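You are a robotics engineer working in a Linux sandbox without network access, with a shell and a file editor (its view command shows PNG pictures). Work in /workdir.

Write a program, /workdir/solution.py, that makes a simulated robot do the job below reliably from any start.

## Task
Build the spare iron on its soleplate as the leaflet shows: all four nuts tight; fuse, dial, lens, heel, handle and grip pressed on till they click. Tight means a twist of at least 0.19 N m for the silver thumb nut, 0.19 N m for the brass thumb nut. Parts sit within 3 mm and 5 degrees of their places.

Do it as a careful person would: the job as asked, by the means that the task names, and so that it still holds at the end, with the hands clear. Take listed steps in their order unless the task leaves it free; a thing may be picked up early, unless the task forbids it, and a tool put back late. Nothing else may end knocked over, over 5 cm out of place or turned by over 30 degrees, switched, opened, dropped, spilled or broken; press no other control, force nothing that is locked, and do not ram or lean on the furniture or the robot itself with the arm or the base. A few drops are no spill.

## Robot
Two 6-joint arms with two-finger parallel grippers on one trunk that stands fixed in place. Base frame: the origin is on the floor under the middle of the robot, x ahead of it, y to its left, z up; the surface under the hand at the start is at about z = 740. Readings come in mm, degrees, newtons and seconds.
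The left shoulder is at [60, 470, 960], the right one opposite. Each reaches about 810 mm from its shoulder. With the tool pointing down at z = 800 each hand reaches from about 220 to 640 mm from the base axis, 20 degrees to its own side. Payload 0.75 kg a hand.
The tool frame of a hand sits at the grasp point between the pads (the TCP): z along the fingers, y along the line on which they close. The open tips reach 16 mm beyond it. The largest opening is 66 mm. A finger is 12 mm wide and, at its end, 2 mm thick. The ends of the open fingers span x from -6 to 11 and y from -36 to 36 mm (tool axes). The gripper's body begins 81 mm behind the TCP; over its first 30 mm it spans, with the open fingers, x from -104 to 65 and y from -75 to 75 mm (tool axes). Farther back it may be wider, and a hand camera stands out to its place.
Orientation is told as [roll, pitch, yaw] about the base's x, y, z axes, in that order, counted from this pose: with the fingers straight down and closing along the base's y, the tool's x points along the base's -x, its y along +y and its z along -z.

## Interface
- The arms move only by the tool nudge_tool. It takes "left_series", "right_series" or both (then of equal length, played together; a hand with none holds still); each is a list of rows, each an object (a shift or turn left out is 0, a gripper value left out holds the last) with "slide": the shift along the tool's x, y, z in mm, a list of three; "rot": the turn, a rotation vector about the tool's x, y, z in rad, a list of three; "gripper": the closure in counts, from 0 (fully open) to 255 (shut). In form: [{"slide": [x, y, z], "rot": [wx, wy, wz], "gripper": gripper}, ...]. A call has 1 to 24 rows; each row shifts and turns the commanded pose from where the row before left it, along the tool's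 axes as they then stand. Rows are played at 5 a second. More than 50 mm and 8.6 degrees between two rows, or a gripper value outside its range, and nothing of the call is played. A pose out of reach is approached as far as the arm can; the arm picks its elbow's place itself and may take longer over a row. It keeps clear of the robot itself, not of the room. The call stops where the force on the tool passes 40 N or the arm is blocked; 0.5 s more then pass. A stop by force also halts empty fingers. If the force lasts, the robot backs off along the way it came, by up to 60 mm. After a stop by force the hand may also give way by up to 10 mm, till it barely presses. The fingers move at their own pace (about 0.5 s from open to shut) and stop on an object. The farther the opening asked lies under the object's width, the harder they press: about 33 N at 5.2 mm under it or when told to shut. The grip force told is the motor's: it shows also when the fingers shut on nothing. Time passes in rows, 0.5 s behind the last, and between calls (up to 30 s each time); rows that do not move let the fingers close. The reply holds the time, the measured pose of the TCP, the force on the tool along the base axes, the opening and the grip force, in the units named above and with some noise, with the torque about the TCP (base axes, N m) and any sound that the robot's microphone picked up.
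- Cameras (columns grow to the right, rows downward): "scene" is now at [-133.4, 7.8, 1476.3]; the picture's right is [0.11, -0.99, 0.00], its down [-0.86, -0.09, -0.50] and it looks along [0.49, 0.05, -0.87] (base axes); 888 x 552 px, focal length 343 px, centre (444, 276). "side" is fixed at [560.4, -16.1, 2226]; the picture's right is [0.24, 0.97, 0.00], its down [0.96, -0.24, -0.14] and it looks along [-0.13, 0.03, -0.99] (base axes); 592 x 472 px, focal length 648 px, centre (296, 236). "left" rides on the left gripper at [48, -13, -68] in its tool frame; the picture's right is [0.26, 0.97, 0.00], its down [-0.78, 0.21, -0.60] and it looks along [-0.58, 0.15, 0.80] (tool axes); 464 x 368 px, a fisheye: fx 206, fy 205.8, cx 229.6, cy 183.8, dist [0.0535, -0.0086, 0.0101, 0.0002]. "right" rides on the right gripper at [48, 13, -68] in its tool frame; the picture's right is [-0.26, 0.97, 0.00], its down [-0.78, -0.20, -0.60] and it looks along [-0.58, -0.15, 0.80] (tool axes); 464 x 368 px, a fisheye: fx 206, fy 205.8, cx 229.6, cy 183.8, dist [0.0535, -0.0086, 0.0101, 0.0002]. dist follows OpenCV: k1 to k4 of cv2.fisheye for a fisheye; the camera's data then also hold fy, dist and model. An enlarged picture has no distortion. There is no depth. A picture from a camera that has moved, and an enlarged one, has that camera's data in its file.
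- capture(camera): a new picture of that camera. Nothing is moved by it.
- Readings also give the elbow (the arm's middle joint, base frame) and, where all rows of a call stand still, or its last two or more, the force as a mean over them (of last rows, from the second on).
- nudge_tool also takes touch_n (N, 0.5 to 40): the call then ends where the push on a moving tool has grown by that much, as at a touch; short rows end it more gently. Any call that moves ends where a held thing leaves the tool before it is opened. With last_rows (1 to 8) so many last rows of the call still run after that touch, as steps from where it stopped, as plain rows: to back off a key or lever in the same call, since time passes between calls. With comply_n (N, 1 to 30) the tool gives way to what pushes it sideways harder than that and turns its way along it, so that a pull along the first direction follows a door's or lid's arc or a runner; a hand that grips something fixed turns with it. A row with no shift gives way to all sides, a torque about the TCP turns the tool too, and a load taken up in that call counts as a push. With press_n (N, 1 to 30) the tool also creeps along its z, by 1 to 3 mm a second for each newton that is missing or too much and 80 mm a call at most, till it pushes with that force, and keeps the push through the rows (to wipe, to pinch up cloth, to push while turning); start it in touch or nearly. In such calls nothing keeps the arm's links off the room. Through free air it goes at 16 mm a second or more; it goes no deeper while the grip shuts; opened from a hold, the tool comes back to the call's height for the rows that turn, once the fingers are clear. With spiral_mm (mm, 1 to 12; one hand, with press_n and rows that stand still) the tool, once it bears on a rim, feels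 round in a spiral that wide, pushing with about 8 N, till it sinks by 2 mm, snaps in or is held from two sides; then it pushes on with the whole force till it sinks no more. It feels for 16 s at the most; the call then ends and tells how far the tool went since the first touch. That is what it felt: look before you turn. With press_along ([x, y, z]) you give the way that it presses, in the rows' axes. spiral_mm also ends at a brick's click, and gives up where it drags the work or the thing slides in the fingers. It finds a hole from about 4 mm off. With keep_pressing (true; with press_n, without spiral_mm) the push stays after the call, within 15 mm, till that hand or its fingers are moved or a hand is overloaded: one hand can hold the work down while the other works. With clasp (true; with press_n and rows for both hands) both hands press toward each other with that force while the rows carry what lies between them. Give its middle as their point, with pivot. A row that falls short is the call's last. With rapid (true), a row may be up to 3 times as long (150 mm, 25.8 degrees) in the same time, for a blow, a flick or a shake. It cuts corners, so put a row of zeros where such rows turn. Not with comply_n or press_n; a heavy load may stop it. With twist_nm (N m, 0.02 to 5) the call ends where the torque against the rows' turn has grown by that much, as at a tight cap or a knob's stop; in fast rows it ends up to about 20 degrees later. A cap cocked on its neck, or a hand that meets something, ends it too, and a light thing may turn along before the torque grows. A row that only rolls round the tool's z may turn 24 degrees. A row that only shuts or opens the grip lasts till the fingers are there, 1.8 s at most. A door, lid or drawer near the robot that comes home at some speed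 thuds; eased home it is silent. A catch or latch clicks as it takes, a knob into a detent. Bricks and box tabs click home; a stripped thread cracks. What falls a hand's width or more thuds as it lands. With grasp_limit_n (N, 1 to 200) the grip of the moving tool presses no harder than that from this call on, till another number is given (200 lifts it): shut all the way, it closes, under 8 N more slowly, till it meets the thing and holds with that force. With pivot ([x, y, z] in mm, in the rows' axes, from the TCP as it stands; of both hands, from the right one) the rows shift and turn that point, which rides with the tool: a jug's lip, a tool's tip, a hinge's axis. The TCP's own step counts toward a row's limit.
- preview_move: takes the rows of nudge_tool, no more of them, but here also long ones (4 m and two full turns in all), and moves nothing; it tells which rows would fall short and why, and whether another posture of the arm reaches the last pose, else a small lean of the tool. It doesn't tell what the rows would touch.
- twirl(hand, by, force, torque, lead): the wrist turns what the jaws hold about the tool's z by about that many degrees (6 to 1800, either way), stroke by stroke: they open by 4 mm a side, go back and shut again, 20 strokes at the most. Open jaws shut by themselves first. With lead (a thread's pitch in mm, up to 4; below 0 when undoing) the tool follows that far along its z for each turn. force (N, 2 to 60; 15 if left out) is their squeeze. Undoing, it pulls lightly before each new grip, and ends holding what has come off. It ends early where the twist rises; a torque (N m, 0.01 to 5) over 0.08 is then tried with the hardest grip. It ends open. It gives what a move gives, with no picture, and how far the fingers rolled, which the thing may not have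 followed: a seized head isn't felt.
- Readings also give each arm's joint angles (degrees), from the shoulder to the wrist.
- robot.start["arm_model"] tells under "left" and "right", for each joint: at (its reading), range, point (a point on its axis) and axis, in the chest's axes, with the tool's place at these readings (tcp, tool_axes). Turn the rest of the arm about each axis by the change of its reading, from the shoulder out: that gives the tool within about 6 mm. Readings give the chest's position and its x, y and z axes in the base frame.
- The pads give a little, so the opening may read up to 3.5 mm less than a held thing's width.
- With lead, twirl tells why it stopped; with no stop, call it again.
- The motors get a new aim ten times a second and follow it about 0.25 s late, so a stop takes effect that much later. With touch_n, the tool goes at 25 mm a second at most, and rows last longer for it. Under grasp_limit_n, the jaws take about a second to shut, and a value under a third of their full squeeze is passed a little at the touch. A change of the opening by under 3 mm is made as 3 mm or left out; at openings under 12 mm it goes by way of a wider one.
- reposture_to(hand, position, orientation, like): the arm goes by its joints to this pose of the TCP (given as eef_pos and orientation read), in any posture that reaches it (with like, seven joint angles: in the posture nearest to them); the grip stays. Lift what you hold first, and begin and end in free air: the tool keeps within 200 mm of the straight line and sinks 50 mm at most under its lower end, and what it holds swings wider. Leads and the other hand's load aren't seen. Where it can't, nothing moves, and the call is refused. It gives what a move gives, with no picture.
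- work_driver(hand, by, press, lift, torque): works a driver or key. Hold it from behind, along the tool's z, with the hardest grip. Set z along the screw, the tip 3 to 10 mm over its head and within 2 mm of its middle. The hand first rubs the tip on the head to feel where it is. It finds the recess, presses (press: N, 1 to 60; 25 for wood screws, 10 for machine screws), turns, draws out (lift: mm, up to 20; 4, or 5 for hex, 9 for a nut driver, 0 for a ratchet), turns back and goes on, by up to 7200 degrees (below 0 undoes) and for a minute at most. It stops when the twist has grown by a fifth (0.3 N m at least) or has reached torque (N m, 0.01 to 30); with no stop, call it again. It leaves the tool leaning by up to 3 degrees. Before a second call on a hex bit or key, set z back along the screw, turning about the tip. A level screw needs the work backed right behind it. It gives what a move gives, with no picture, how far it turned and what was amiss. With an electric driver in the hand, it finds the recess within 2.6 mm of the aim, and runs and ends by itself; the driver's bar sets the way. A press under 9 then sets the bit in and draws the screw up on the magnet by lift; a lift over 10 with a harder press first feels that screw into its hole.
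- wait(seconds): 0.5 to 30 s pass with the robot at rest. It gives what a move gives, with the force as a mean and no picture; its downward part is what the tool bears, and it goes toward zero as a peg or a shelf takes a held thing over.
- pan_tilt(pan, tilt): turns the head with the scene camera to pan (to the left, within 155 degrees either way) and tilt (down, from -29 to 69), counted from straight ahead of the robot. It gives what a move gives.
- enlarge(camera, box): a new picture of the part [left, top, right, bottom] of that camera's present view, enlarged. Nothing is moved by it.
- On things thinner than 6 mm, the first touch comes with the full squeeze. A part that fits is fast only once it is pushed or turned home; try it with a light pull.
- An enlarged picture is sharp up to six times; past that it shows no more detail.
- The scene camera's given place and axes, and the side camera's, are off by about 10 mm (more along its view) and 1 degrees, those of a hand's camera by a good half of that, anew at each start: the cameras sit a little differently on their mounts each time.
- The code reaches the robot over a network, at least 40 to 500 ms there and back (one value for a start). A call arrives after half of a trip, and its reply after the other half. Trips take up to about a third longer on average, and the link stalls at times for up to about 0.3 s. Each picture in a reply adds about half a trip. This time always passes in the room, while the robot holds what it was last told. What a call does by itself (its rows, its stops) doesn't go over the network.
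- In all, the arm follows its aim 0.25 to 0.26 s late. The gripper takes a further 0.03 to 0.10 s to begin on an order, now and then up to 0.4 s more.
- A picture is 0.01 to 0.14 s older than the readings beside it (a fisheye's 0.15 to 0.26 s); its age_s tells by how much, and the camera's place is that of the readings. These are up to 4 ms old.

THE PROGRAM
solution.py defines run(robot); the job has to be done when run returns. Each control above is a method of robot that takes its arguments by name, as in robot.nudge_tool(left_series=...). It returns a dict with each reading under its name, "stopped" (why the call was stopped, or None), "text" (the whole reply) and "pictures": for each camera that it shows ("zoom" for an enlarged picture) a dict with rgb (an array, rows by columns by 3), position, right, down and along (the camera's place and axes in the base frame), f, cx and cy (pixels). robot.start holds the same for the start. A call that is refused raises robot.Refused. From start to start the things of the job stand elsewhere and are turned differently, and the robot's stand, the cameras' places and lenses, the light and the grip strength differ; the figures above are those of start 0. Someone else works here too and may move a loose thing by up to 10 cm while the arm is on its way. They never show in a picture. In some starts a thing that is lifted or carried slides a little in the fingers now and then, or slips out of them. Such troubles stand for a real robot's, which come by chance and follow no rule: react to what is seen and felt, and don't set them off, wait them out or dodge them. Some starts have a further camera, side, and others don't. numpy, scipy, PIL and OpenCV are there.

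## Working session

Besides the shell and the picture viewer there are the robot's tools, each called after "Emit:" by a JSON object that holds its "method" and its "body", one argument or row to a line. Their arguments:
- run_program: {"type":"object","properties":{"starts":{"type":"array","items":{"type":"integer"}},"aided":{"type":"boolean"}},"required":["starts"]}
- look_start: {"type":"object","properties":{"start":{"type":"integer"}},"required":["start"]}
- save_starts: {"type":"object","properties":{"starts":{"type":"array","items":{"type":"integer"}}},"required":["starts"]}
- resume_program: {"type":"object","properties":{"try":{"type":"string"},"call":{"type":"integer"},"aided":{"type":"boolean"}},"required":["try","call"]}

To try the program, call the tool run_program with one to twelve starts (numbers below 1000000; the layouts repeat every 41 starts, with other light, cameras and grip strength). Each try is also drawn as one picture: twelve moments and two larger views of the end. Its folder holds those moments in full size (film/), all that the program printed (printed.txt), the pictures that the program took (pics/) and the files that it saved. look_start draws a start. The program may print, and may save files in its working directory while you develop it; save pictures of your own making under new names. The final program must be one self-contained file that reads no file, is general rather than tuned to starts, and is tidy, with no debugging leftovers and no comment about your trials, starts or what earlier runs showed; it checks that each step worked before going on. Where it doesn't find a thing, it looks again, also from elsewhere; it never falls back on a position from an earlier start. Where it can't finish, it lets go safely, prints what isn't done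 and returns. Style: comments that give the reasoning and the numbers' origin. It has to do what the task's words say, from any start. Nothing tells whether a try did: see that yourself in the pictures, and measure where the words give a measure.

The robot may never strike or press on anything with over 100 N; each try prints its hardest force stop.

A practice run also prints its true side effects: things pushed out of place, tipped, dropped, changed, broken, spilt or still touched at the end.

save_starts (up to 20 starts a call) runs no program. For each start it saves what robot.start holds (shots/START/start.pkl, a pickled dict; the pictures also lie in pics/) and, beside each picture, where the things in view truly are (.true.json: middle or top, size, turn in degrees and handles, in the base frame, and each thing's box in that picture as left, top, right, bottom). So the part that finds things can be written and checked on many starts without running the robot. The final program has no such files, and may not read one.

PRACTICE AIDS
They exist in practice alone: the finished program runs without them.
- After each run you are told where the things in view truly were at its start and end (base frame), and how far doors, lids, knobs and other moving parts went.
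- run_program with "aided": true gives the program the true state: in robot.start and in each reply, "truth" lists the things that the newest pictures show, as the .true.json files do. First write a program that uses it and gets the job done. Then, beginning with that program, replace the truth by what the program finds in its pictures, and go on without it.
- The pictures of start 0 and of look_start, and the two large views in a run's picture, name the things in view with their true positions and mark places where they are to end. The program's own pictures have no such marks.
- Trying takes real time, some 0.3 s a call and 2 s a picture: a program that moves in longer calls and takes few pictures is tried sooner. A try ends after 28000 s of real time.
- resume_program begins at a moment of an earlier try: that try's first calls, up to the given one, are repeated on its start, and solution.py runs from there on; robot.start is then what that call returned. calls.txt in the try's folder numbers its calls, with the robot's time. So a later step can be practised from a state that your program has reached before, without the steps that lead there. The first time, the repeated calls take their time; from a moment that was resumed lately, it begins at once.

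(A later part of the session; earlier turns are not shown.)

View /workdir/pics/z1.png

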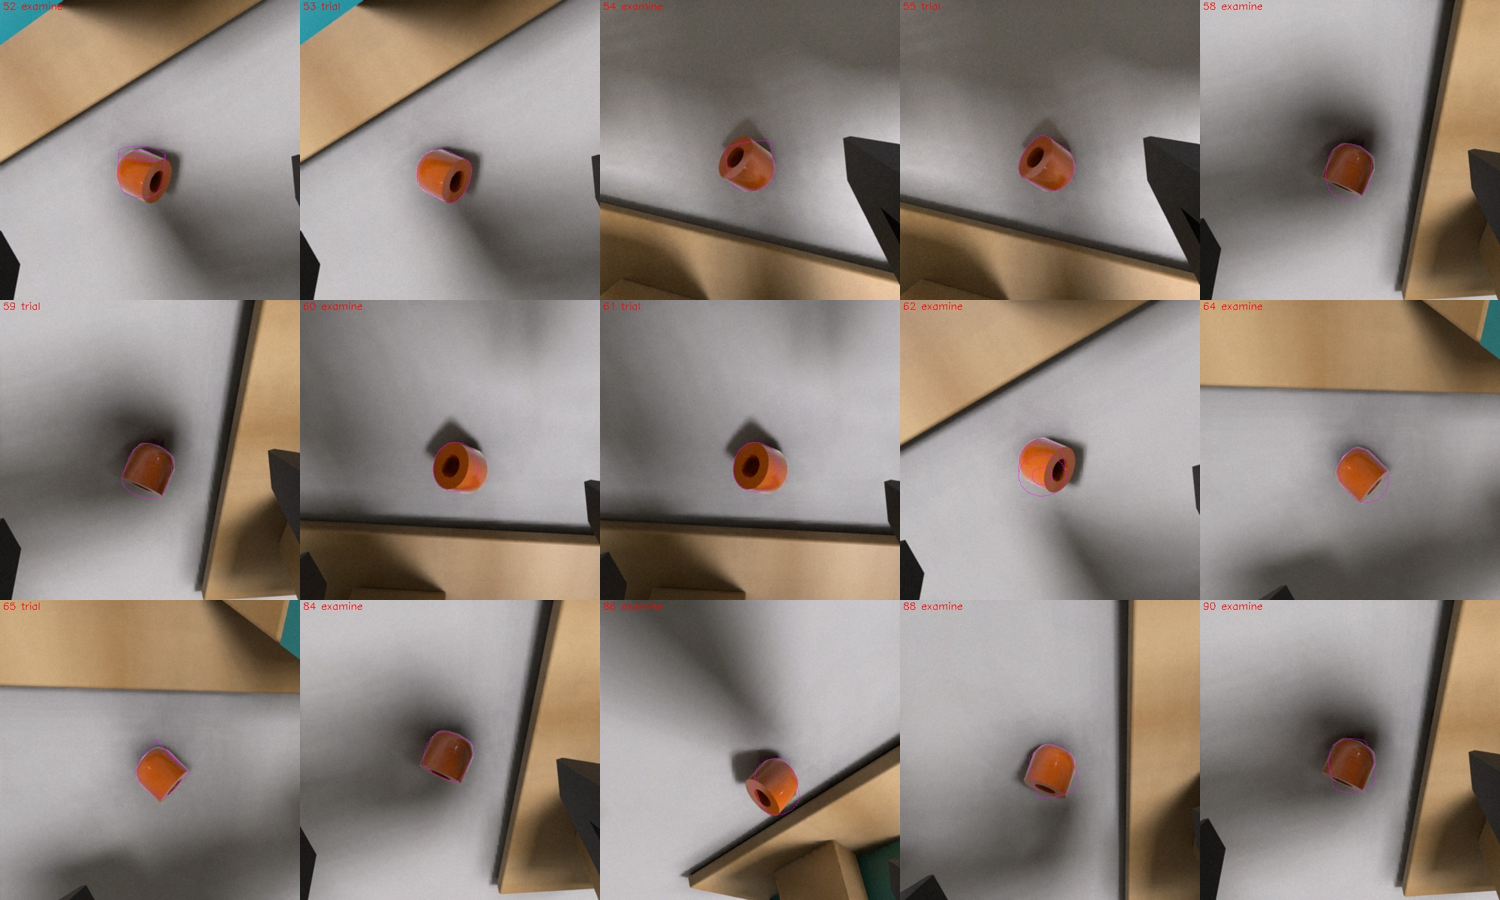

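View /workdir/pics/z2.png

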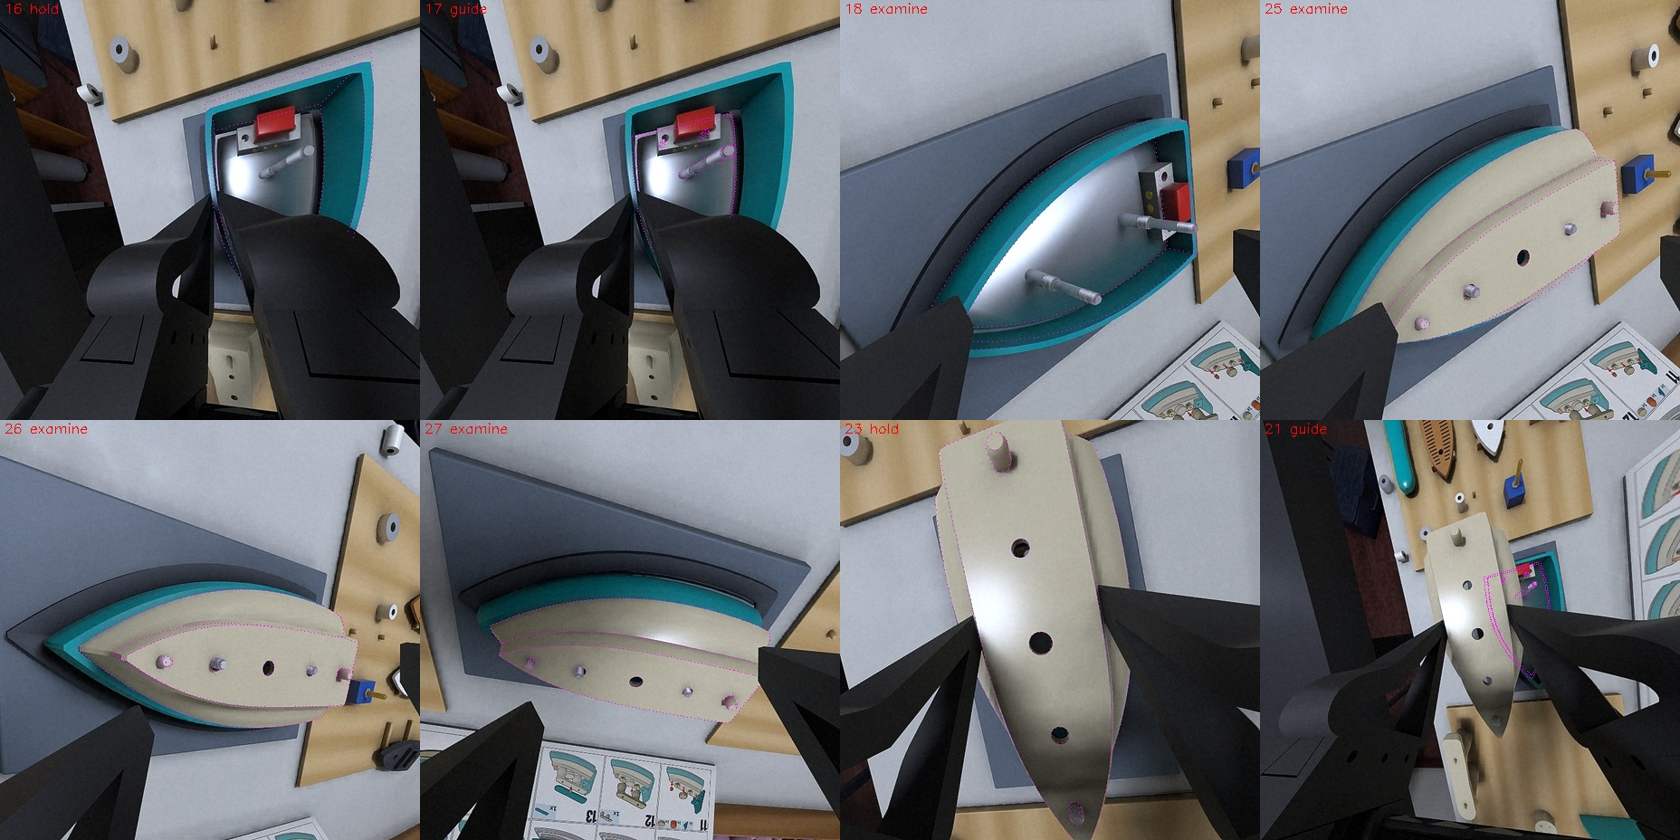

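```bash
cd /workdir && sed -n 1,32p src/30_vision.py; sed -n 74,330p src/30_vision.py
```

```text
# ---------------------------------------------------------------------------------------------------------------------
# Fitting models to pictures
# ---------------------------------------------------------------------------------------------------------------------

def chroma(colours):
    """Red less green and blue less green as shares of the brightness. Shade changes them little."""
    return 3 * (colours[..., ::2] - colours[..., 1:2]) / (colours.sum(-1, keepdims=True) + 12)


def white_balance(rgb):
    """Gains that make the table, the wall and the leaflet grey: they fill most of any wide picture."""
    colours = rgb[::3, ::3, :3].reshape(-1, 3).astype(np.float32)
    colours = colours[(colours.min(1) > 70) & (colours.max(1) < 245)]
    tints, cast = chroma(colours), np.zeros(2)
    for width in (0.15, 0.08, 0.04, 0.03):
        weights = np.exp(-((tints - cast) ** 2).sum(1) / (2 * width ** 2)) + 1e-12
        cast = weights @ tints / weights.sum()
    return np.array([1 / (1 + cast[0]), 1, 1 / (1 + cast[1])], np.float32)


def likeness(colours, paint):
    """From 0 to 1, how well colours suit a paint. Shade deepens a tint by up to 60 %, a sheen pales it by a third."""
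    tint, own = chroma(colours), paint[..., :2]
    depth = np.clip((tint * own).sum(-1) / ((own * own).sum(-1) + 1e-9), 0.67, 1.6)
    level = colours.max(-1)
    off = ((tint - depth[..., None] * own) ** 2).sum(-1) / (paint[..., 2] + 2 / (level + 5)) ** 2
    off = off + (np.maximum(paint[..., 3] - level, 0) / 12) ** 2 + (np.maximum(level - paint[..., 4], 0) / 20) ** 2
    return 1 / (1 + (off / 2) ** 2)


        return np.concatenate([p / r * np.sin(a), np.cos(a)], -1) @ self.T[:3, :3].T

    def on_level(self, pixels, z):
        """Where the rays through pixels meet the level z."""
        d = self.rays(pixels)
        return self.T[:3, 3] + d * ((z - self.T[2, 3]) / np.minimum(d[..., 2:], -1e-3))

    def inside(self, pixels, margin=3):
        ok = ((pixels > margin) & (pixels < self.size - 1 - margin)).all(-1)
        if self.dist is not None:  # the fisheye's picture ends in a circle
            ok &= np.linalg.norm(pixels - self.centre, axis=-1) < 232 - margin
        return ok

    def colours(self, pixels):
        p = np.asarray(pixels, np.float32)
        found = cv2.remap(self.smooth, p.reshape(len(p), -1, 2), None, cv2.INTER_LINEAR, borderMode=cv2.BORDER_REPLICATE)
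        return found.reshape(*p.shape[:-1], 3)

    def edge_map(self, blur, stride):
        """The thin edges, blurred. An outline that lies along an edge scores about 1 on it, and clutter 0 on average."""
        if (blur, stride) not in self.maps:
            rows = 100  # strip by strip, to spare memory
            edges = np.vstack([thin_edges(self.smooth[max(top - 3, 0):top + rows + 3])[min(top, 3):][:rows]
                               for top in range(0, self.size[1], rows)])
            edges *= 2.5 * blur * (1 if self.novel is None else self.novel[..., None])
            self.maps[blur, stride] = cv2.GaussianBlur(edges, (0, 0), blur)[::stride, ::stride].copy()
        return self.maps[blur, stride]


def thin_edges(colours):
    """The crests of a picture's slopes, as their worth times (cos, sin) of twice their direction."""
    gx, gy = (cv2.Sobel(colours, cv2.CV_32F, dx, 1 - dx, scale=0.125) for dx in (1, 0))
    c, s = (gx * gx - gy * gy).mean(2), 2 * (gx * gy).mean(2)
    power = np.hypot(c, s) + 1e-6
    a = 0.5 * np.arctan2(s, c)
    y, x = np.indices(power.shape, np.float32)
    strength = edge_worth(np.sqrt(power), colours.mean(2)) / power
    for way in (1, -1):
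        strength *= power >= cv2.remap(power, x + way * np.cos(a), y + way * np.sin(a), cv2.INTER_LINEAR)
    return np.dstack([c * strength, s * strength])


def edge_worth(slope, brightness):
    """0 for a slope within the grain (about 1 grey level a pixel), toward 1 for a clear edge."""
    excess = np.maximum(slope - 0.7, 0)
    return excess / (excess + 0.6 + 0.008 * brightness)


def hidden(P, triangles, slack):
    """Which of the points lie more than slack behind one of the triangles, all in the camera's axes."""
    a, b, c = triangles.transpose(1, 0, 2)
    normal = np.cross(b - a, c - a)
    level = (normal * a).sum(1)
    front = level < 0
    a, b, c, normal, level = a[front], b[front], c[front], normal[front], level[front]
    distance = np.linalg.norm(P, axis=1)
    d = (P / distance[:, None]).astype(np.float32)
    within = d @ np.cross(a, b).T.astype(np.float32) <= 0
    within &= d @ np.cross(b, c).T.astype(np.float32) <= 0
    within &= d @ np.cross(c, a).T.astype(np.float32) <= 0
    i, j = np.nonzero(within)
    depth = level[j] / np.minimum((d[i] * normal[j]).sum(1), -1e-9)
    out = np.zeros(len(P), bool)
    out[i[depth < distance[i] - slack]] = True
    return out


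def screened(view, P, screens):
    """Which of the points (camera's axes) are hidden by one of the screens, which are (shape, pose) pairs."""
    out = np.zeros(len(P), bool)
    d, to_camera = unit(P), inv(view.T)
    for screen, S in screens:
        D = to_camera @ S
        middle = apply(D, screen.middle)
        near = ~out & (np.linalg.norm(middle - d * np.maximum(d @ middle, 0)[:, None], axis=1) < screen.radius)
        if near.any():
            out[near] = hidden(P[near], apply(D, screen.triangles), 0.7)
    return out


class Edges:
    """Points spread over the edges that a view should show of a shape at pose T.

    X holds them in the shape's axes and p in pixels. The normals lie in the picture and point out of an outline.
    """

    def __init__(self, view, shape, T, screens=(), count=300):
        self.view = view
        C = inv(view.T) @ T
        toward = unit(inv(C)[:3, 3] - shape.ends.mean(1))
        facing = np.einsum("ijk,ik->ij", shape.normals, toward)
        outline = facing[:, 0] * facing[:, 1] < 0
        chosen = np.nonzero(outline | shape.sharp & (facing.max(1) > 0))[0]
        ends = shape.ends[chosen]
        # Long edges are cut up, so that the spacing is even in the picture.
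        pieces = np.ceil(np.linalg.norm(ends[:, 1] - ends[:, 0], axis=1) / 8 + 1e-6).astype(int)
        edge = np.repeat(np.arange(len(ends)), pieces)
        step = (ends[edge, 1] - ends[edge, 0]) / pieces[edge, None]
        first = ends[edge, 0] + step * (np.arange(len(edge)) - np.repeat(np.cumsum(pieces) - pieces, pieces))[:, None]
        A, B = apply(C, first), apply(C, first + step)
        a, b = view.pixels(A), view.pixels(B)
        length = np.linalg.norm(b - a, axis=1) * (view.inside(a) | view.inside(b)) * (np.minimum(A[:, 2], B[:, 2]) > 5)
        length = np.minimum(length, view.size.max())
        total = np.cumsum(length)
        n = int(min(count, length.sum() / 2))
        along = (np.arange(n) + 0.5) * length.sum() / max(n, 1)
        k = np.searchsorted(total, along)
        X = first[k] + step[k] * (1 - (total[k] - along) / length[k])[:, None]
        P = apply(C, X)
        keep = view.inside(view.pixels(P))
        keep[keep] = ~screened(view, P[keep], [(shape, T), *screens])
        k, self.X = k[keep], X[keep]
        edge = chosen[edge[k]]
        self.outline, self.paints = outline[edge], shape.paints[edge]
        self.p = view.pixels(P[keep])
        tangents = unit(step[k])
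        tangents[(np.cross(toward[edge], tangents) * shape.normals[edge].sum(1)).sum(1) < 0] *= -1
        t = unit(view.pixels(apply(C, self.X + 0.05 * tangents)) - self.p)
        self.normals = np.column_stack([t[:, 1], -t[:, 0]])

    def __len__(self):
        return len(self.X)

    def scan(self, reach):
        """Finds the picture's edges within reach pixels along each normal, and rates them."""
        s = np.arange(-reach - 3, reach + 4, dtype=np.float32)
        lines = self.p[:, None, :] + s[None, :, None] * self.normals[:, None, :]
        side = 1.5 * np.column_stack([-self.normals[:, 1], self.normals[:, 0]])[:, None, :]
        left, mid, right = (self.view.colours(lines + k * side) for k in (-1, 0, 1))
        profile = (left + mid + right) / 3
        slope = np.sqrt((((profile[:, 3:-1] - profile[:, 1:-3]) / 2) ** 2).mean(2))
        crossing = np.sqrt((((right - left)[:, 3:-3] / 3) ** 2).mean(2))  # an edge that runs another way
        before, here, after = slope[:, :-2], slope[:, 1:-1], slope[:, 2:]
        crest = (here >= before) & (here > after) & (crossing < 0.6 * here + 0.3)
        self.offsets = s[3:-3] + 0.5 * (after - before) / np.maximum(2 * here - before - after, 1e-6) * crest
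        # The camera's sharpening draws a faint second edge beside a strong one.
        strongest = cv2.dilate(np.ascontiguousarray(here, np.float32), np.ones((1, 7), np.uint8))
        worth = edge_worth(here, profile[:, 3:-3].mean(2)) * np.minimum(2 * here / (strongest + 1e-6), 1) ** 2
        # An outline has the shape's paint on its inner side, a crease on either.
        like = likeness(profile, self.paints[:, None, :].astype(np.float32))
        inner, outer = np.maximum(like[:, :-6], like[:, 1:-5]), np.maximum(like[:, 6:], like[:, 5:-1])
        suits = np.where(self.outline[:, None], inner, np.maximum(inner, outer))
        self.worth = crest * worth * (0.1 + 0.9 * suits)
        if self.view.novel is not None:
            self.worth *= cv2.remap(self.view.novel, lines[:, 3:-3].astype(np.float32), None, cv2.INTER_NEAREST)
        return self

    def match(self, T, width):
        """With the shape moved to T, each point's offset to its likeliest edge, and the weight of that match."""
        moved = ((self.view.project(apply(T, self.X)) - self.p) * self.normals).sum(1)
        gaps = self.offsets - moved[:, None]
        weights = self.worth / (1 + (gaps / width) ** 2) ** 2
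        rows, best = np.arange(len(self)), weights.argmax(1)
        return gaps[rows, best], weights[rows, best]

    def slopes(self, T, about, normals=None):
        """Pixels moved along the normals per mm of shift and per radian of turn about a point (world axes)."""
        W = apply(T, self.X)
        p = self.view.project(W + 0.01 * np.vstack([np.zeros(3), np.eye(3)])[:, None, :])
        g = ((p[1:] - p[0]) * (self.normals if normals is None else normals)).sum(2).T / 0.01
        return np.hstack([g, np.cross(W - about, g)])

    def best_shifts(self, reach, blur=1.5, stride=1, keep=1):
        """The shifts in the picture, up to reach pixels, that lay the points best on edges, as (score, shift)."""
        edges = self.view.edge_map(blur, stride)
        r, n = int(reach / stride) + 1, self.normals
        twice = np.column_stack([n[:, 0] ** 2 - n[:, 1] ** 2, 2 * n[:, 0] * n[:, 1]]).astype(np.float32)
        size = np.array(edges.shape[1::-1])
        cells = np.clip(np.round(self.p / stride).astype(int), 0, size - 1)
        low, high = cells.min(0), cells.max(0) + 1
        stencil = np.zeros((*(high - low)[::-1], 2), np.float32)
        np.add.at(stencil, (cells[:, 1] - low[1], cells[:, 0] - low[0]), twice)
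        a, b = np.maximum(low - r, 0), np.minimum(high + r, size)
        area = cv2.copyMakeBorder(np.ascontiguousarray(edges[a[1]:b[1], a[0]:b[0]]), a[1] - low[1] + r,
                                  high[1] + r - b[1], a[0] - low[0] + r, high[0] + r - b[0], cv2.BORDER_CONSTANT)
        score = cv2.matchTemplate(area, stencil, cv2.TM_CCORR) / len(self)
        found = []
        for _ in range(keep):
            y, x = np.unravel_index(score.argmax(), score.shape)
            found.append((float(score[y, x]), np.array([x - r, y - r], float) * stride))
            cv2.circle(score, (int(x), int(y)), int(3 * blur / stride) + 2, -1.0, -1)
        return found


def nudged(T, step, about):
    return shift(step[:3]) @ turn(step[3:], about) @ T


def doubt(shifts, turns, axes=None):
    """The covariance of a pose from its spreads (mm, degrees) along and about the given axes, else the world's."""
    spreads = np.concatenate([np.broadcast_to(shifts, 3), np.radians(np.broadcast_to(turns, 3))])
    A = np.kron(np.eye(2), np.eye(3) if axes is None else axes[:3, :3]) * spreads
    return A @ A.T


class Fit:
    """A fitted pose T, with the share of the model's edges that the picture bears out, the number of points looked at,
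    the step from the prior pose and the information that the picture gave (shift of the shape's middle, turn)."""

    def __init__(self, T, support=0.0, count=0, step=np.zeros(6), information=np.zeros((6, 6)), surprise=0.0):
        self.T, self.support, self.count = T, support, count
        self.step, self.information, self.surprise = step, information, surprise
        self.evidence = 0.0  # from the part's spots, if they were looked for
        # Each point that is borne out speaks for the pose, each one that is not against it.
        self.merit = (support - 0.2) * min(count, 400) ** 0.5 - 0.04 * surprise


def fit(views, shape, T, covariance, screens=(), reaches=(8, 4, 3), count=300, prior=None):
    """Moves a shape till its edges lie on those of the pictures. The covariance (about the shape's middle) says how
    far it is likely to be from the prior pose, which is the first guess unless given."""
    prior = T if prior is None else prior
    stiffness = np.linalg.inv(covariance)

    def off_prior():
        return np.concatenate([apply(T, shape.middle) - apply(prior, shape.middle), vector_of(T @ inv(prior))])

    for reach in reaches:
        looks = [edges.scan(reach) for edges in (Edges(view, shape, T, screens, count) for view in views) if len(edges)]
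        if not looks:
            return Fit(T)
        slopes = [edges.slopes(T, apply(T, shape.middle)) for edges in looks]
        for width in np.geomspace(reach * 0.8, max(reach * 0.3, 1.0), 4):
            H, b = np.zeros((6, 6)), np.zeros(6)
            for edges, J in zip(looks, slopes):
                gap, weight = edges.match(T, width)
                weight = weight * 0.25 / max(width / 2, 1) ** 2  # neighbours share their errors: four count as one
                H += J.T @ (J * weight[:, None])
                b += J.T @ (gap * weight)
            T = nudged(T, np.linalg.solve(H + stiffness, b - stiffness @ off_prior()), apply(T, shape.middle))
    weights = np.concatenate([edges.match(T, 2.5)[1] for edges in looks])
    step = off_prior()
    return Fit(T, float(weights.mean()), len(weights), step, H, float(step @ stiffness @ step))


def locate(views, shape, T, covariance, screens=(), tries=6, enough=0.55, count=300):
    """Like fit, for a pose too uncertain to be fitted at once: the outline is first slid over the first picture, from
    the prior pose and then from poses drawn from its covariance, till one fit is good enough."""
    view, middle, draws = views[0], apply(T, shape.middle), np.random.default_rng(0)
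    best = fit(views, shape, T, covariance, screens, count=count)
    for attempt in range(tries):
        if best.support >= enough and best.surprise < 20:
            break
        guess = nudged(T, draws.multivariate_normal(np.zeros(6), covariance), middle) if attempt else T
        edges = Edges(view, shape, guess, screens, count)
        if len(edges) < 12:
            continue
        about = apply(guess, shape.middle)
        J = np.array([edges.slopes(guess, about, axis).mean(0) for axis in np.eye(2)])
        spread = J @ covariance @ J.T
        reach = min(3.5 * math.sqrt(np.trace(spread)) + 3, 160)
        for _, slid in edges.best_shifts(reach, *((3.0, 2) if reach > 30 else (1.5, 1)), keep=2):
            start = nudged(guess, covariance @ J.T @ np.linalg.solve(spread + 0.01 * np.eye(2), slid), about)
            found = fit(views, shape, start, covariance, screens, (12, 7, 4, 3), count, prior=T)
            best = max(best, found, key=lambda candidate: candidate.merit)
    return best
```

```bash
cd /workdir && cat src/60_survey.py
```

```text
# ---------------------------------------------------------------------------------------------------------------------
# Finding the parts
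# ---------------------------------------------------------------------------------------------------------------------

def plan_view(views, low, high, scale=1.7):
    """Joins views taken from one place into a picture that looks straight down, at scale pixels to a mm of table."""
    eye = views[0].T[:3, 3]
    xs, ys = np.arange(low[0], high[0], 1 / scale), np.arange(high[1], low[1], -1 / scale)
    rgb, seen = np.zeros((len(ys), len(xs), 3), np.uint8), np.zeros((len(ys), len(xs)), bool)
    for top in range(0, len(ys), 100):
        X, Y = np.meshgrid(xs, ys[top:top + 100])
        # The views differ only in what they crop and enlarge. They fade out toward their borders, hiding the seams.
        P = apply(inv(views[0].T), np.dstack([X, Y, 0 * X]))
        total, weights = 0, 1e-6
        for view in views:
            p = view.pixels(P).astype(np.float32)
            fade = np.clip(np.minimum(p, view.size - 1 - p).min(2, keepdims=True) / 40, 0, 1)
            total, weights = total + fade * cv2.remap(view.rgb, p, None, cv2.INTER_CUBIC), weights + fade
        rgb[top:top + 100], seen[top:top + 100] = np.rint(total / weights), weights[..., 0] > 0.1
    joined = View({"rgb": rgb, "position": eye, "right": (1, 0, 0), "down": (0, -1, 0), "along": (0, 0, -1), "f": scale * eye[2],
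                   "cx": (eye[0] - xs[0]) * scale + 0.5, "cy": (ys[0] - eye[1]) * scale + 0.5}, views[0].gains)
    joined.seen = seen
    return joined


def spot_evidence(views, kind, T, screens):
    """Adds up how much darker than their surroundings a part's spots are. Each that is not counts against."""
    evidence = 0.0
    for view, (spot, radius) in itertools.product(views, kind.spots):
        S = T @ spot
        if S[:3, 2] @ unit(view.T[:3, 3] - S[:3, 3]) > 0.2 and not screened(view, apply(inv(view.T), [S[:3, 3]]), screens)[0]:
            inner, outer = (view.colours(view.project(apply(S, ring(circle(r, n=12), 0)))[None])[0]
                            for r in (0.55 * radius, 1.3 * radius + 1))
            inner, outer = np.percentile(inner, 25, axis=0), np.median(outer, 0)  # light may fall into one side of a hole
            evidence += np.clip(((outer - inner) / (outer + 15)).max(), 0, 0.4) / 0.2 - 1
    return evidence


def tell_apart(views, kind, found, screens, loyalty=0.0):
    """Chooses by the part's spots between a fitted pose and its doubles. Where no spot shows, loyalty speaks for the
    pose as it was, and after that most parts stand upright."""
    fits = []
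    for double in sorted(kind.doubles, key=lambda D: -spot_evidence(views, kind, found.T @ D, screens))[:4]:
        other = fit(views, kind.shape, found.T @ double, doubt(1.5, 3), screens, (4, 3))
        other.evidence = spot_evidence(views, kind, other.T, screens)
        liking = 0.5 * (other.T[2, 2] > 0.7) + loyalty * np.allclose(double, np.eye(4))
        fits.append((0.3 * other.merit + other.evidence + liking, other))
    return max(fits, key=lambda pair: pair[0])[1] if fits else found


def along_sight(point, eye, spread):
    """The covariance of a pose that is uncertain along the line of sight."""
    sight = np.append(spread * unit(eye - point), np.zeros(3))
    return np.outer(sight, sight)


class Part:
    """A part at pose T, as seen from a place. Near an edge of the ground it may be tilted, and higher or lower along
    the line of sight."""

    def __init__(self, kind, T, ground, eye):
        self.kind, self.name, self.shape, self.T = kind, kind.name, kind.shape, T
        self.doubt = doubt((2.5, 2.5, 0.7), (2, 2, 6))
        if not ground.is_flat(self.points(), 8):
            self.doubt = doubt((2.5, 2.5, 1), 7) + along_sight(self.middle(), eye, 4)
        self.fitted = False  # whether it is on its guides
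        self.glimpsed = False  # whether some view has shown it fairly well
        self.examined = False  # whether a hand's camera has made sure of it
        self.studied = False  # whether it is known on which side its holes are

    def points(self):
        return apply(self.T, self.shape.points)

    def middle(self):
        return apply(self.T, self.shape.middle)


class Trial:
    """Fits parts to a view without knowing how they lie."""
    SURE, LIKELY = 0.55, 0.36  # shares of a part's edges; chance fits reach about 0.3

    def __init__(self, view, scene, screens):
        self.view, self.scene, self.screens = view, scene, list(screens)

    def seated(self, shape, T):
        """Slides a pose along the line of sight, from where that meets the ground, till the part no longer sinks into it."""
        points, ground, middle = apply(T, shape.cloud(shape.radius // 12 + 2)), self.scene.ground, apply(T, shape.middle)
        ray = (middle - self.view.T[:3, 3]) / (middle - self.view.T[:3, 3])[2]
        sight = middle + np.outer(np.arange(130, -1, -2) - middle[2], ray)
        rise = max(sight[np.argmax(sight[:, 2] <= ground.bottom(sight, 6)), 2] - middle[2], -points[:, 2].min())
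        for _ in range(24):
            moved = points + ray * rise
            sunk = (ground.bottom(moved, 2) - moved[:, 2]).max()
            if sunk < 0.3:
                break
            rise += min(sunk, 4)
        return shift(ray * rise) @ T

    def tipped(self, shape, T):
        """Lets a part that is seated on uneven ground tip, till it is held up from under its middle."""
        cloud, ray = shape.cloud(shape.radius // 12 + 2), apply(T, shape.middle) - self.view.T[:3, 3]
        for stride in np.geomspace(rad(6), rad(1), 16):
            points = apply(T, cloud)
            sunk, middle = self.scene.ground.bottom(points, 2) - points[:, 2], points.mean(0)
            held = np.average(points - middle, 0, np.exp((sunk - sunk.max()) / (0.3 * stride * shape.radius)))
            T = (shift(ray / ray[2] * np.clip(sunk.max(), -6, 6))
                 @ turn(np.cross(held, UP) * stride / max(np.hypot(*held[:2]), 0.2 * shape.radius), middle) @ T)
        return T

    def poses_at(self, kind, at, tilt):
        """Poses worth trying at a point: each way to lie at each heading, or upright and tilted to eight sides."""
        shape = kind.shape
        leans = [turn(rad(angle) * np.array([math.cos(a), math.sin(a), 0])) for a in np.arange(8) * math.pi / 4
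                 for angle in ((14,) if shape.radius > 25 else (20, 38))] if tilt else [np.eye(4)]
        for rest in kind.rests[:1] if tilt else kind.rests:
            spun = (kind.round or len(kind.doubles) > 4) and abs(rest[2, 2]) > 0.99
            stride = (10 if shape.radius > 40 else 15) * (2 if tilt else 1)
            for heading, lean in itertools.product([0] if spun else range(0, 360, stride), leans):
                yield self.seated(shape, shift(at) @ lean @ rot_z(rad(heading)) @ pose(rest[:3, :3]) @ shift(-shape.middle))
        post = self.scene.boards[1] @ shift(HEEL_POST)
        if kind.name == "heel" and angle_between(post[:3, 3] - self.view.T[:3, 3], at - self.view.T[:3, 3]) < 60 / self.distance(at):
            yield from (post @ rot_z(rad(heading)) for heading in range(0, 360, 10))

    def distance(self, at):
        return np.linalg.norm(at - self.view.T[:3, 3])

    def best_of(self, shape, poses):
        """Slides each pose's outline over the view, and fits the eight that lie best."""
        view, tried = self.view, []
        for T in poses:
            edges, middle = Edges(view, shape, T, self.screens[:1], 140), apply(T, shape.middle)
            per_mm = view.f[0] / (middle - view.T[:3, 3]).dot(view.T[:3, 2])
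            large = shape.radius * per_mm > 60
            if len(edges) > 15:
                for score, slid in edges.best_shifts((0.6 * shape.radius + 6) * per_mm, *((3.0, 2) if large else (1.5, 1)), keep=2):
                    tried.append((score, large, shift(view.on_level(view.project(middle) + slid, middle[2]) - middle) @ T))
        fits = [fit([view], shape, self.seated(shape, T) if self.scene.buried(shape, T) else T, doubt((4, 4, 1), 8), self.screens,
                    (9, 5, 3) if large else (4, 3)) for _, large, T in sorted(tried, key=lambda entry: -entry[0])[:8]]
        for found in fits:
            found.merit += 0.4 * (found.T[2, 2] > 0.7)  # most parts stand upright
        return max((found for found in fits if found.count > 15 and not self.scene.buried(shape, found.T)),
                   key=lambda candidate: candidate.merit, default=Fit(np.eye(4)))

    def try_at(self, kind, at, thorough=False):
        """The best fit of a kind of part near a point. A small part on uneven ground is also tried tilted."""
        view, shape = self.view, kind.shape
        best = self.best_of(shape, self.poses_at(kind, at, False))
        uneven = not self.scene.ground.is_flat(apply(best.T, shape.points), 3)
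        if uneven and (thorough or best.support > self.LIKELY and shape.radius < 25):
            best = max(best, self.best_of(shape, self.poses_at(kind, at, True)), key=lambda candidate: candidate.merit)
        if uneven and thorough and best.support < self.SURE:
            poses = self.poses_at(kind, apply(best.T, shape.middle) if best.support > 0.25 else at, False)
            best = max(best, self.best_of(shape, (self.tipped(shape, T) for T in poses)), key=lambda candidate: candidate.merit)
        if best.support > self.LIKELY and shape.radius > 40:  # it may have locked onto the wrong edge of a thin wall
            found = locate([view], shape, self.seated(shape, best.T), doubt((2, 2, 1), 2), self.screens, 3, 0.8)
            best = max(best, found, key=lambda candidate: candidate.support)
        return tell_apart([view], kind, best, self.screens) if best.support > self.LIKELY else best


class Search(Trial):
    """Looks for parts in a plan view: their outlines are tried where their paint stands out from the ground."""
    SHRINK = 2

    def __init__(self, view, scene, blinds=()):
        super().__init__(view, scene, [*blinds, *scene.screens()])
        self.per_mm = view.f[0] / view.T[2, 3] / self.SHRINK
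        self.colours = np.ascontiguousarray(view.smooth[::self.SHRINK, ::self.SHRINK])
        top, jig, wood, self.taken = np.zeros((4, *self.colours.shape[:2]), np.float32)
        self.cover(top, box(*TABLE, -1, 0), np.eye(4), 1, 0)
        top = cv2.erode(top * view.seen[::self.SHRINK, ::self.SHRINK], np.ones((7, 7)))
        self.cover(jig, STAND, np.eye(4), 1)
        for shape, T in zip(BOARDS + RACKS, scene.boards * 2):
            self.cover(wood, shape, T, 1, 0)
        for shape, T in [(LEAFLET, scene.leaflet), *((part.shape, part.T) for part in scene.loose()), *blinds]:
            self.cover(self.taken, shape, T, 1, 8 if shape is LEAFLET else 2)
        # The edges of the furniture and of known parts must not speak for another part.
        view.novel = cv2.erode(view.seen.astype(np.float32), np.ones((9, 9)))
        view.novel *= cv2.resize(1 - 0.8 * cv2.erode(self.taken, np.ones((5, 5))), view.size.tolist())
        built = [(part.shape, part.T) for part in scene.parts if part.fitted]
        for shape, T in (*zip(BOARDS + RACKS + PEGS, scene.boards * 3), (STAND, np.eye(4)), (box(*TABLE, -25, 0), np.eye(4)), *built):
            for p in Edges(view, shape, T, built, 3000).p:
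                cv2.circle(view.novel, np.rint(p).astype(int), 3, 0.3, -1)
        # On a board, whatever is not wood stands out. On the bare table it takes a tint, a lighter grey, or sharp
        # edges that run in several directions, unlike those of a shadow.
        grey, tint = self.colours.mean(2), np.linalg.norm(chroma(self.colours), axis=2)
        bare = top * (1 - jig) * (1 - wood) * (1 - self.taken) * (tint < 0.06) + 1e-4
        size = (int(45 * self.per_mm),) * 2
        lighter = grey * cv2.blur(bare, size) / cv2.blur((grey + 1) * bare, size) - 1
        self.odd = np.maximum.reduce([tint / 0.05 - 1, lighter / 0.08 - 1, self.corners(grey)]).clip(0, 1)
        self.odd = np.where(wood > 0, 1 - self.like(WOOD, 0.5), self.odd) * (1 - 0.6 * jig)
        # A part that was dropped may lie on the iron, even on something of its own colour.
        for shape, T in built:
            covered = np.zeros_like(top)
            self.cover(covered, shape, T, 1, 0)
            self.odd = np.where(covered > 0, 1 - 0.65 * self.like(shape.paints[0], 0.7), self.odd)
        self.odd *= top * (1 - self.taken)

    def corners(self, grey):
        """From 0 to 0.7, how strongly edges that stand out from the picture's grain run in several directions."""
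        detail = np.log(grey + 20) - np.log(cv2.GaussianBlur(grey, (0, 0), 1.5) + 20)
        gx, gy = (cv2.Sobel(detail, cv2.CV_32F, dx, 1 - dx, scale=0.125) for dx in (1, 0))
        power = gx * gx + gy * gy + 1e-12
        grain = cv2.medianBlur((np.sqrt(power) * 5000).clip(0, 255).astype(np.uint8), 51) / np.float32(5000)
        strength = (np.sqrt(power) / (0.003 + 2.5 * grain) - 1).clip(0, 1)
        strength *= (self.view.novel[::self.SHRINK, ::self.SHRINK] == 1) * (1 - self.taken)
        whole, c, s = (cv2.GaussianBlur(strength * a, (0, 0), 5 * self.per_mm)
                       for a in (1, (gx * gx - gy * gy) / power, 2 * gx * gy / power))
        return np.minimum(4 * (whole - np.hypot(c, s)), 0.7)

    def like(self, paint, strict):
        return likeness(self.colours, (np.array(paint) * (1, 1, strict, 1, 1)).astype(np.float32))

    def cover(self, image, shape, T, value, grow=2):
        """Fills a shape's silhouette, and so many pixels round it, in one of the shrunk images."""
        corners = np.rint(self.view.project(apply(T, shape.triangles)) / self.SHRINK).clip(-3e4, 3e4).astype(np.int32)
        for triangle in corners:
            cv2.fillConvexPoly(image, triangle, value)
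        cv2.polylines(image, list(corners), True, value, 2 * grow + 1)

    def leads(self, kind, count):
        """Points at which a part of this kind may lie, the likeliest first."""
        paint = kind.shape.paints[0]
        like = self.like(paint, 0.4 if paint[2] < 0.2 else 0.7) * self.odd
        radius = kind.shape.radius * self.per_mm
        score = cv2.GaussianBlur(like, (0, 0), 0.4 * radius) - 0.5 * cv2.blur(like, (int(4 * radius),) * 2)
        for _ in range(count):
            y, x = np.unravel_index(score.argmax(), score.shape)
            if score[y, x] < 0.03:
                return
            yield self.view.on_level(np.array([x, y], float) * self.SHRINK, 15)
            cv2.circle(score, (int(x), int(y)), int(min(radius + 9 * self.per_mm, 40 * self.per_mm)), -1, -1)

    def filling(self, kind, T):
        """How much of a part's silhouette stands out from the ground, and is not taken by another part."""
        x, y = np.rint(self.view.project(apply(T, kind.shape.cloud(4.0))) / self.SHRINK).astype(int).T
        return self.odd[y.clip(0, len(self.odd) - 1), x.clip(0, self.odd.shape[1] - 1)].mean()

    def accept(self, kind, found):
        part = Part(kind, self.seated(kind.shape, found.T), self.scene.ground, self.view.T[:3, 3])
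        part.glimpsed = found.support > self.SURE
        part.found = found; part.fill = self.filling(kind, found.T)  # DEV
        self.scene.parts.append(part)
        self.screens.append((part.shape, part.T))
        self.cover(self.odd, part.shape, part.T, 0)

    def find(self, kinds):
        """Looks for a part of each of the kinds, and returns the kinds of those that it did not find.

        Plain cases are settled first, beginning with large and colourful parts, for bits of which the others could be
        taken. That leaves fewer leads for the rest, which are then tried tilted too, and of those the best fits win.
        """
        left, fits = sorted(kinds, key=lambda kind: (kind.shape.paints[0, 2] < 0.2, -kind.shape.radius)), []
        for thorough in (False, True):
            for kind in dict.fromkeys(left):
                for at in self.leads(kind, left.count(kind) + (4 if len(kinds) > 3 else 7)):
                    found = self.try_at(kind, at, thorough)
                    if found.support > self.SURE and self.filling(kind, found.T) > 0.3:
                        self.accept(kind, found)
                        left.remove(kind)
                        if kind not in left:
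                            break
                    elif found.support > self.LIKELY and not self.scene.refuted(kind, found.T):
                        fits.append((kind, found))
        for kind, found in sorted(fits, key=lambda pair: -pair[1].support * min(self.filling(pair[0], pair[1].T), 0.5)):
            if kind in left and self.filling(kind, found.T) > 0.15:
                self.accept(kind, found)
                left.remove(kind)
        return left


class Scene:
    """What stands where on the table."""
    WHOLE = np.array([-610, -240]), np.array([610, 390])

    def __init__(self, head):
        self.head, self.parts, self.forgotten = head, [], []
        self.boards = [np.eye(4), np.eye(4)]
        self.bench = self.leaflet = self.ground = self.fixed = None
        self.stand = STAND  # the jig with the soleplate, and the large parts that hide them once they are on

    def survey(self, kinds):
        """Brings the map up to date, and looks for one more part of each of the kinds. Returns those not found."""
        view, boards, eye = self.overview(*self.WHOLE), self.boards, self.head.wide.T
        self.place_furniture(view)
        unsure = []
        for part in self.loose():
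            side = int(part.middle()[0] > 0)
            moves = self.boards[side] @ inv(boards[side]), self.head.wide.T @ inv(eye)  # with its board, or with the table
            supports = [fit([view], part.shape, move @ part.T, doubt(1, 2), self.screens(part), (4, 3)).support for move in moves]
            part.T = moves[np.argmax(supports)] @ part.T
            unsure += [part] * (max(supports) < 0.45)
        self.parts = [part for part in self.parts if part not in unsure]
        left = Search(view, self).find([*kinds, *(part.kind for part in unsure)])
        note("survey", "", [part.name for part in unsure], [kind.name for kind in left], *(six(T)[:2] for T in self.boards))
        for part in unsure:  # a part that can't be made out is taken to be where it was, till a hand has a look
            if part.kind in left:
                left.remove(part.kind)
                self.parts.append(part)
        return left

    def place_furniture(self, view):
        """The jig and the boards are loose. Each is fitted to the picture, and then the camera to all of them."""
        for _ in range(3):
            jig, *boards = (locate([view], shape, T, doubt((8, 8, 0.01), (0.001, 0.001, 2)), self.screens(), 6, 0.6).T
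                            for shape, T in zip((STAND, *BOARDS), (np.eye(4), *self.boards)))
            self.boards = [inv(jig) @ T for T in boards]
            self.bench = sum((shape.moved(T) for shape, T in zip(BOARDS, self.boards)), STAND)
            found = fit([view], self.bench, jig, doubt(4, 0.4), self.screens(), count=1500)
            view.T, self.head.wide.T = inv(found.T) @ view.T, inv(found.T) @ self.head.wide.T
        leaflets = [shift(0, 182, 0) @ rot_z(rad(heading)) for heading in range(-9, 10, 3)]
        for stray in ((30, 12, 0.1), (2, 2, 0.1)):  # its printed frame, 8 mm inside its edge, can be taken for that edge
            self.leaflet = max((locate([self.head.wide, view], LEAFLET, T, doubt(stray, (0.1, 0.1, 2)), tries=1, enough=0.6)
                                for T in leaflets), key=lambda candidate: candidate.support).T
            leaflets = [self.leaflet @ shift(x, y, 0) for x in (-8, 0, 8) for y in (-5, 0, 5)]
        self.map_heights()

    def map_heights(self):
        """ground is what parts can lie on, and fixed is all that stays where it is."""
        self.ground = Room([(STAND, np.eye(4)), *zip(BOARDS + RACKS, self.boards * 2),
                            *((part.shape, part.T) for part in self.parts if part.fitted)])
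        self.fixed = Room([(TRAYS, np.eye(4)), (LEAFLET, self.leaflet), *zip(PEGS, self.boards)], self.ground)

    def overview(self, low, high):
        """A plan view of a part of the table, from enlarged tiles of the head camera's picture."""
        wide, width = self.head.wide, 160  # 5.5 times enlarged
        grid = np.dstack(np.meshgrid(*np.linspace(low, high, 40).T, [0])).reshape(-1, 3)
        p = np.clip(wide.project(grid), 0, wide.size)
        tile = wide.size * width / wide.size[0]
        tiles = []
        for y in spread_over(p[:, 1], tile[1]):
            row = p[abs(p[:, 1] - y) < tile[1] / 2 + 3]
            tiles += [self.head.enlarge(np.array([x, y]), width) for x in spread_over(row[:, 0], tile[0])]
        return plan_view(tiles, low, high)

    def loose(self):
        return [part for part in self.parts if not part.fitted]

    def forget(self, part):
        self.parts.remove(part)
        self.forgotten.append(part)

    def refuted(self, kind, T):
        """Whether such a part has already been sought there in vain."""
        return any(part.kind is kind and np.linalg.norm(part.middle() - apply(T, kind.shape.middle)) < 6 for part in self.forgotten)

    def buried(self, shape, T):
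        """Whether so much of a part would be inside the ground that it can't be there."""
        points = apply(T, shape.cloud(shape.radius // 12 + 2))
        return (self.ground.bottom(points, 2) - points[:, 2] > 4).mean() > 0.3

    def room(self, *without):
        return Room([(part.shape, part.T) for part in self.parts if part not in without], self.fixed)

    def screens(self, without=None):
        return [(part.shape, part.T) for part in self.parts if part is not without] + list(zip(RACKS, self.boards))


def spread_over(values, width, overlap=6):
    """The middles of as few overlapping stretches of that width as cover the values."""
    low, high = values.min(), values.max()
    count = math.ceil((high - low - overlap) / (width - overlap))
    return np.linspace(low + width / 2, high - width / 2, count) if count > 1 else [(low + high) / 2]
```

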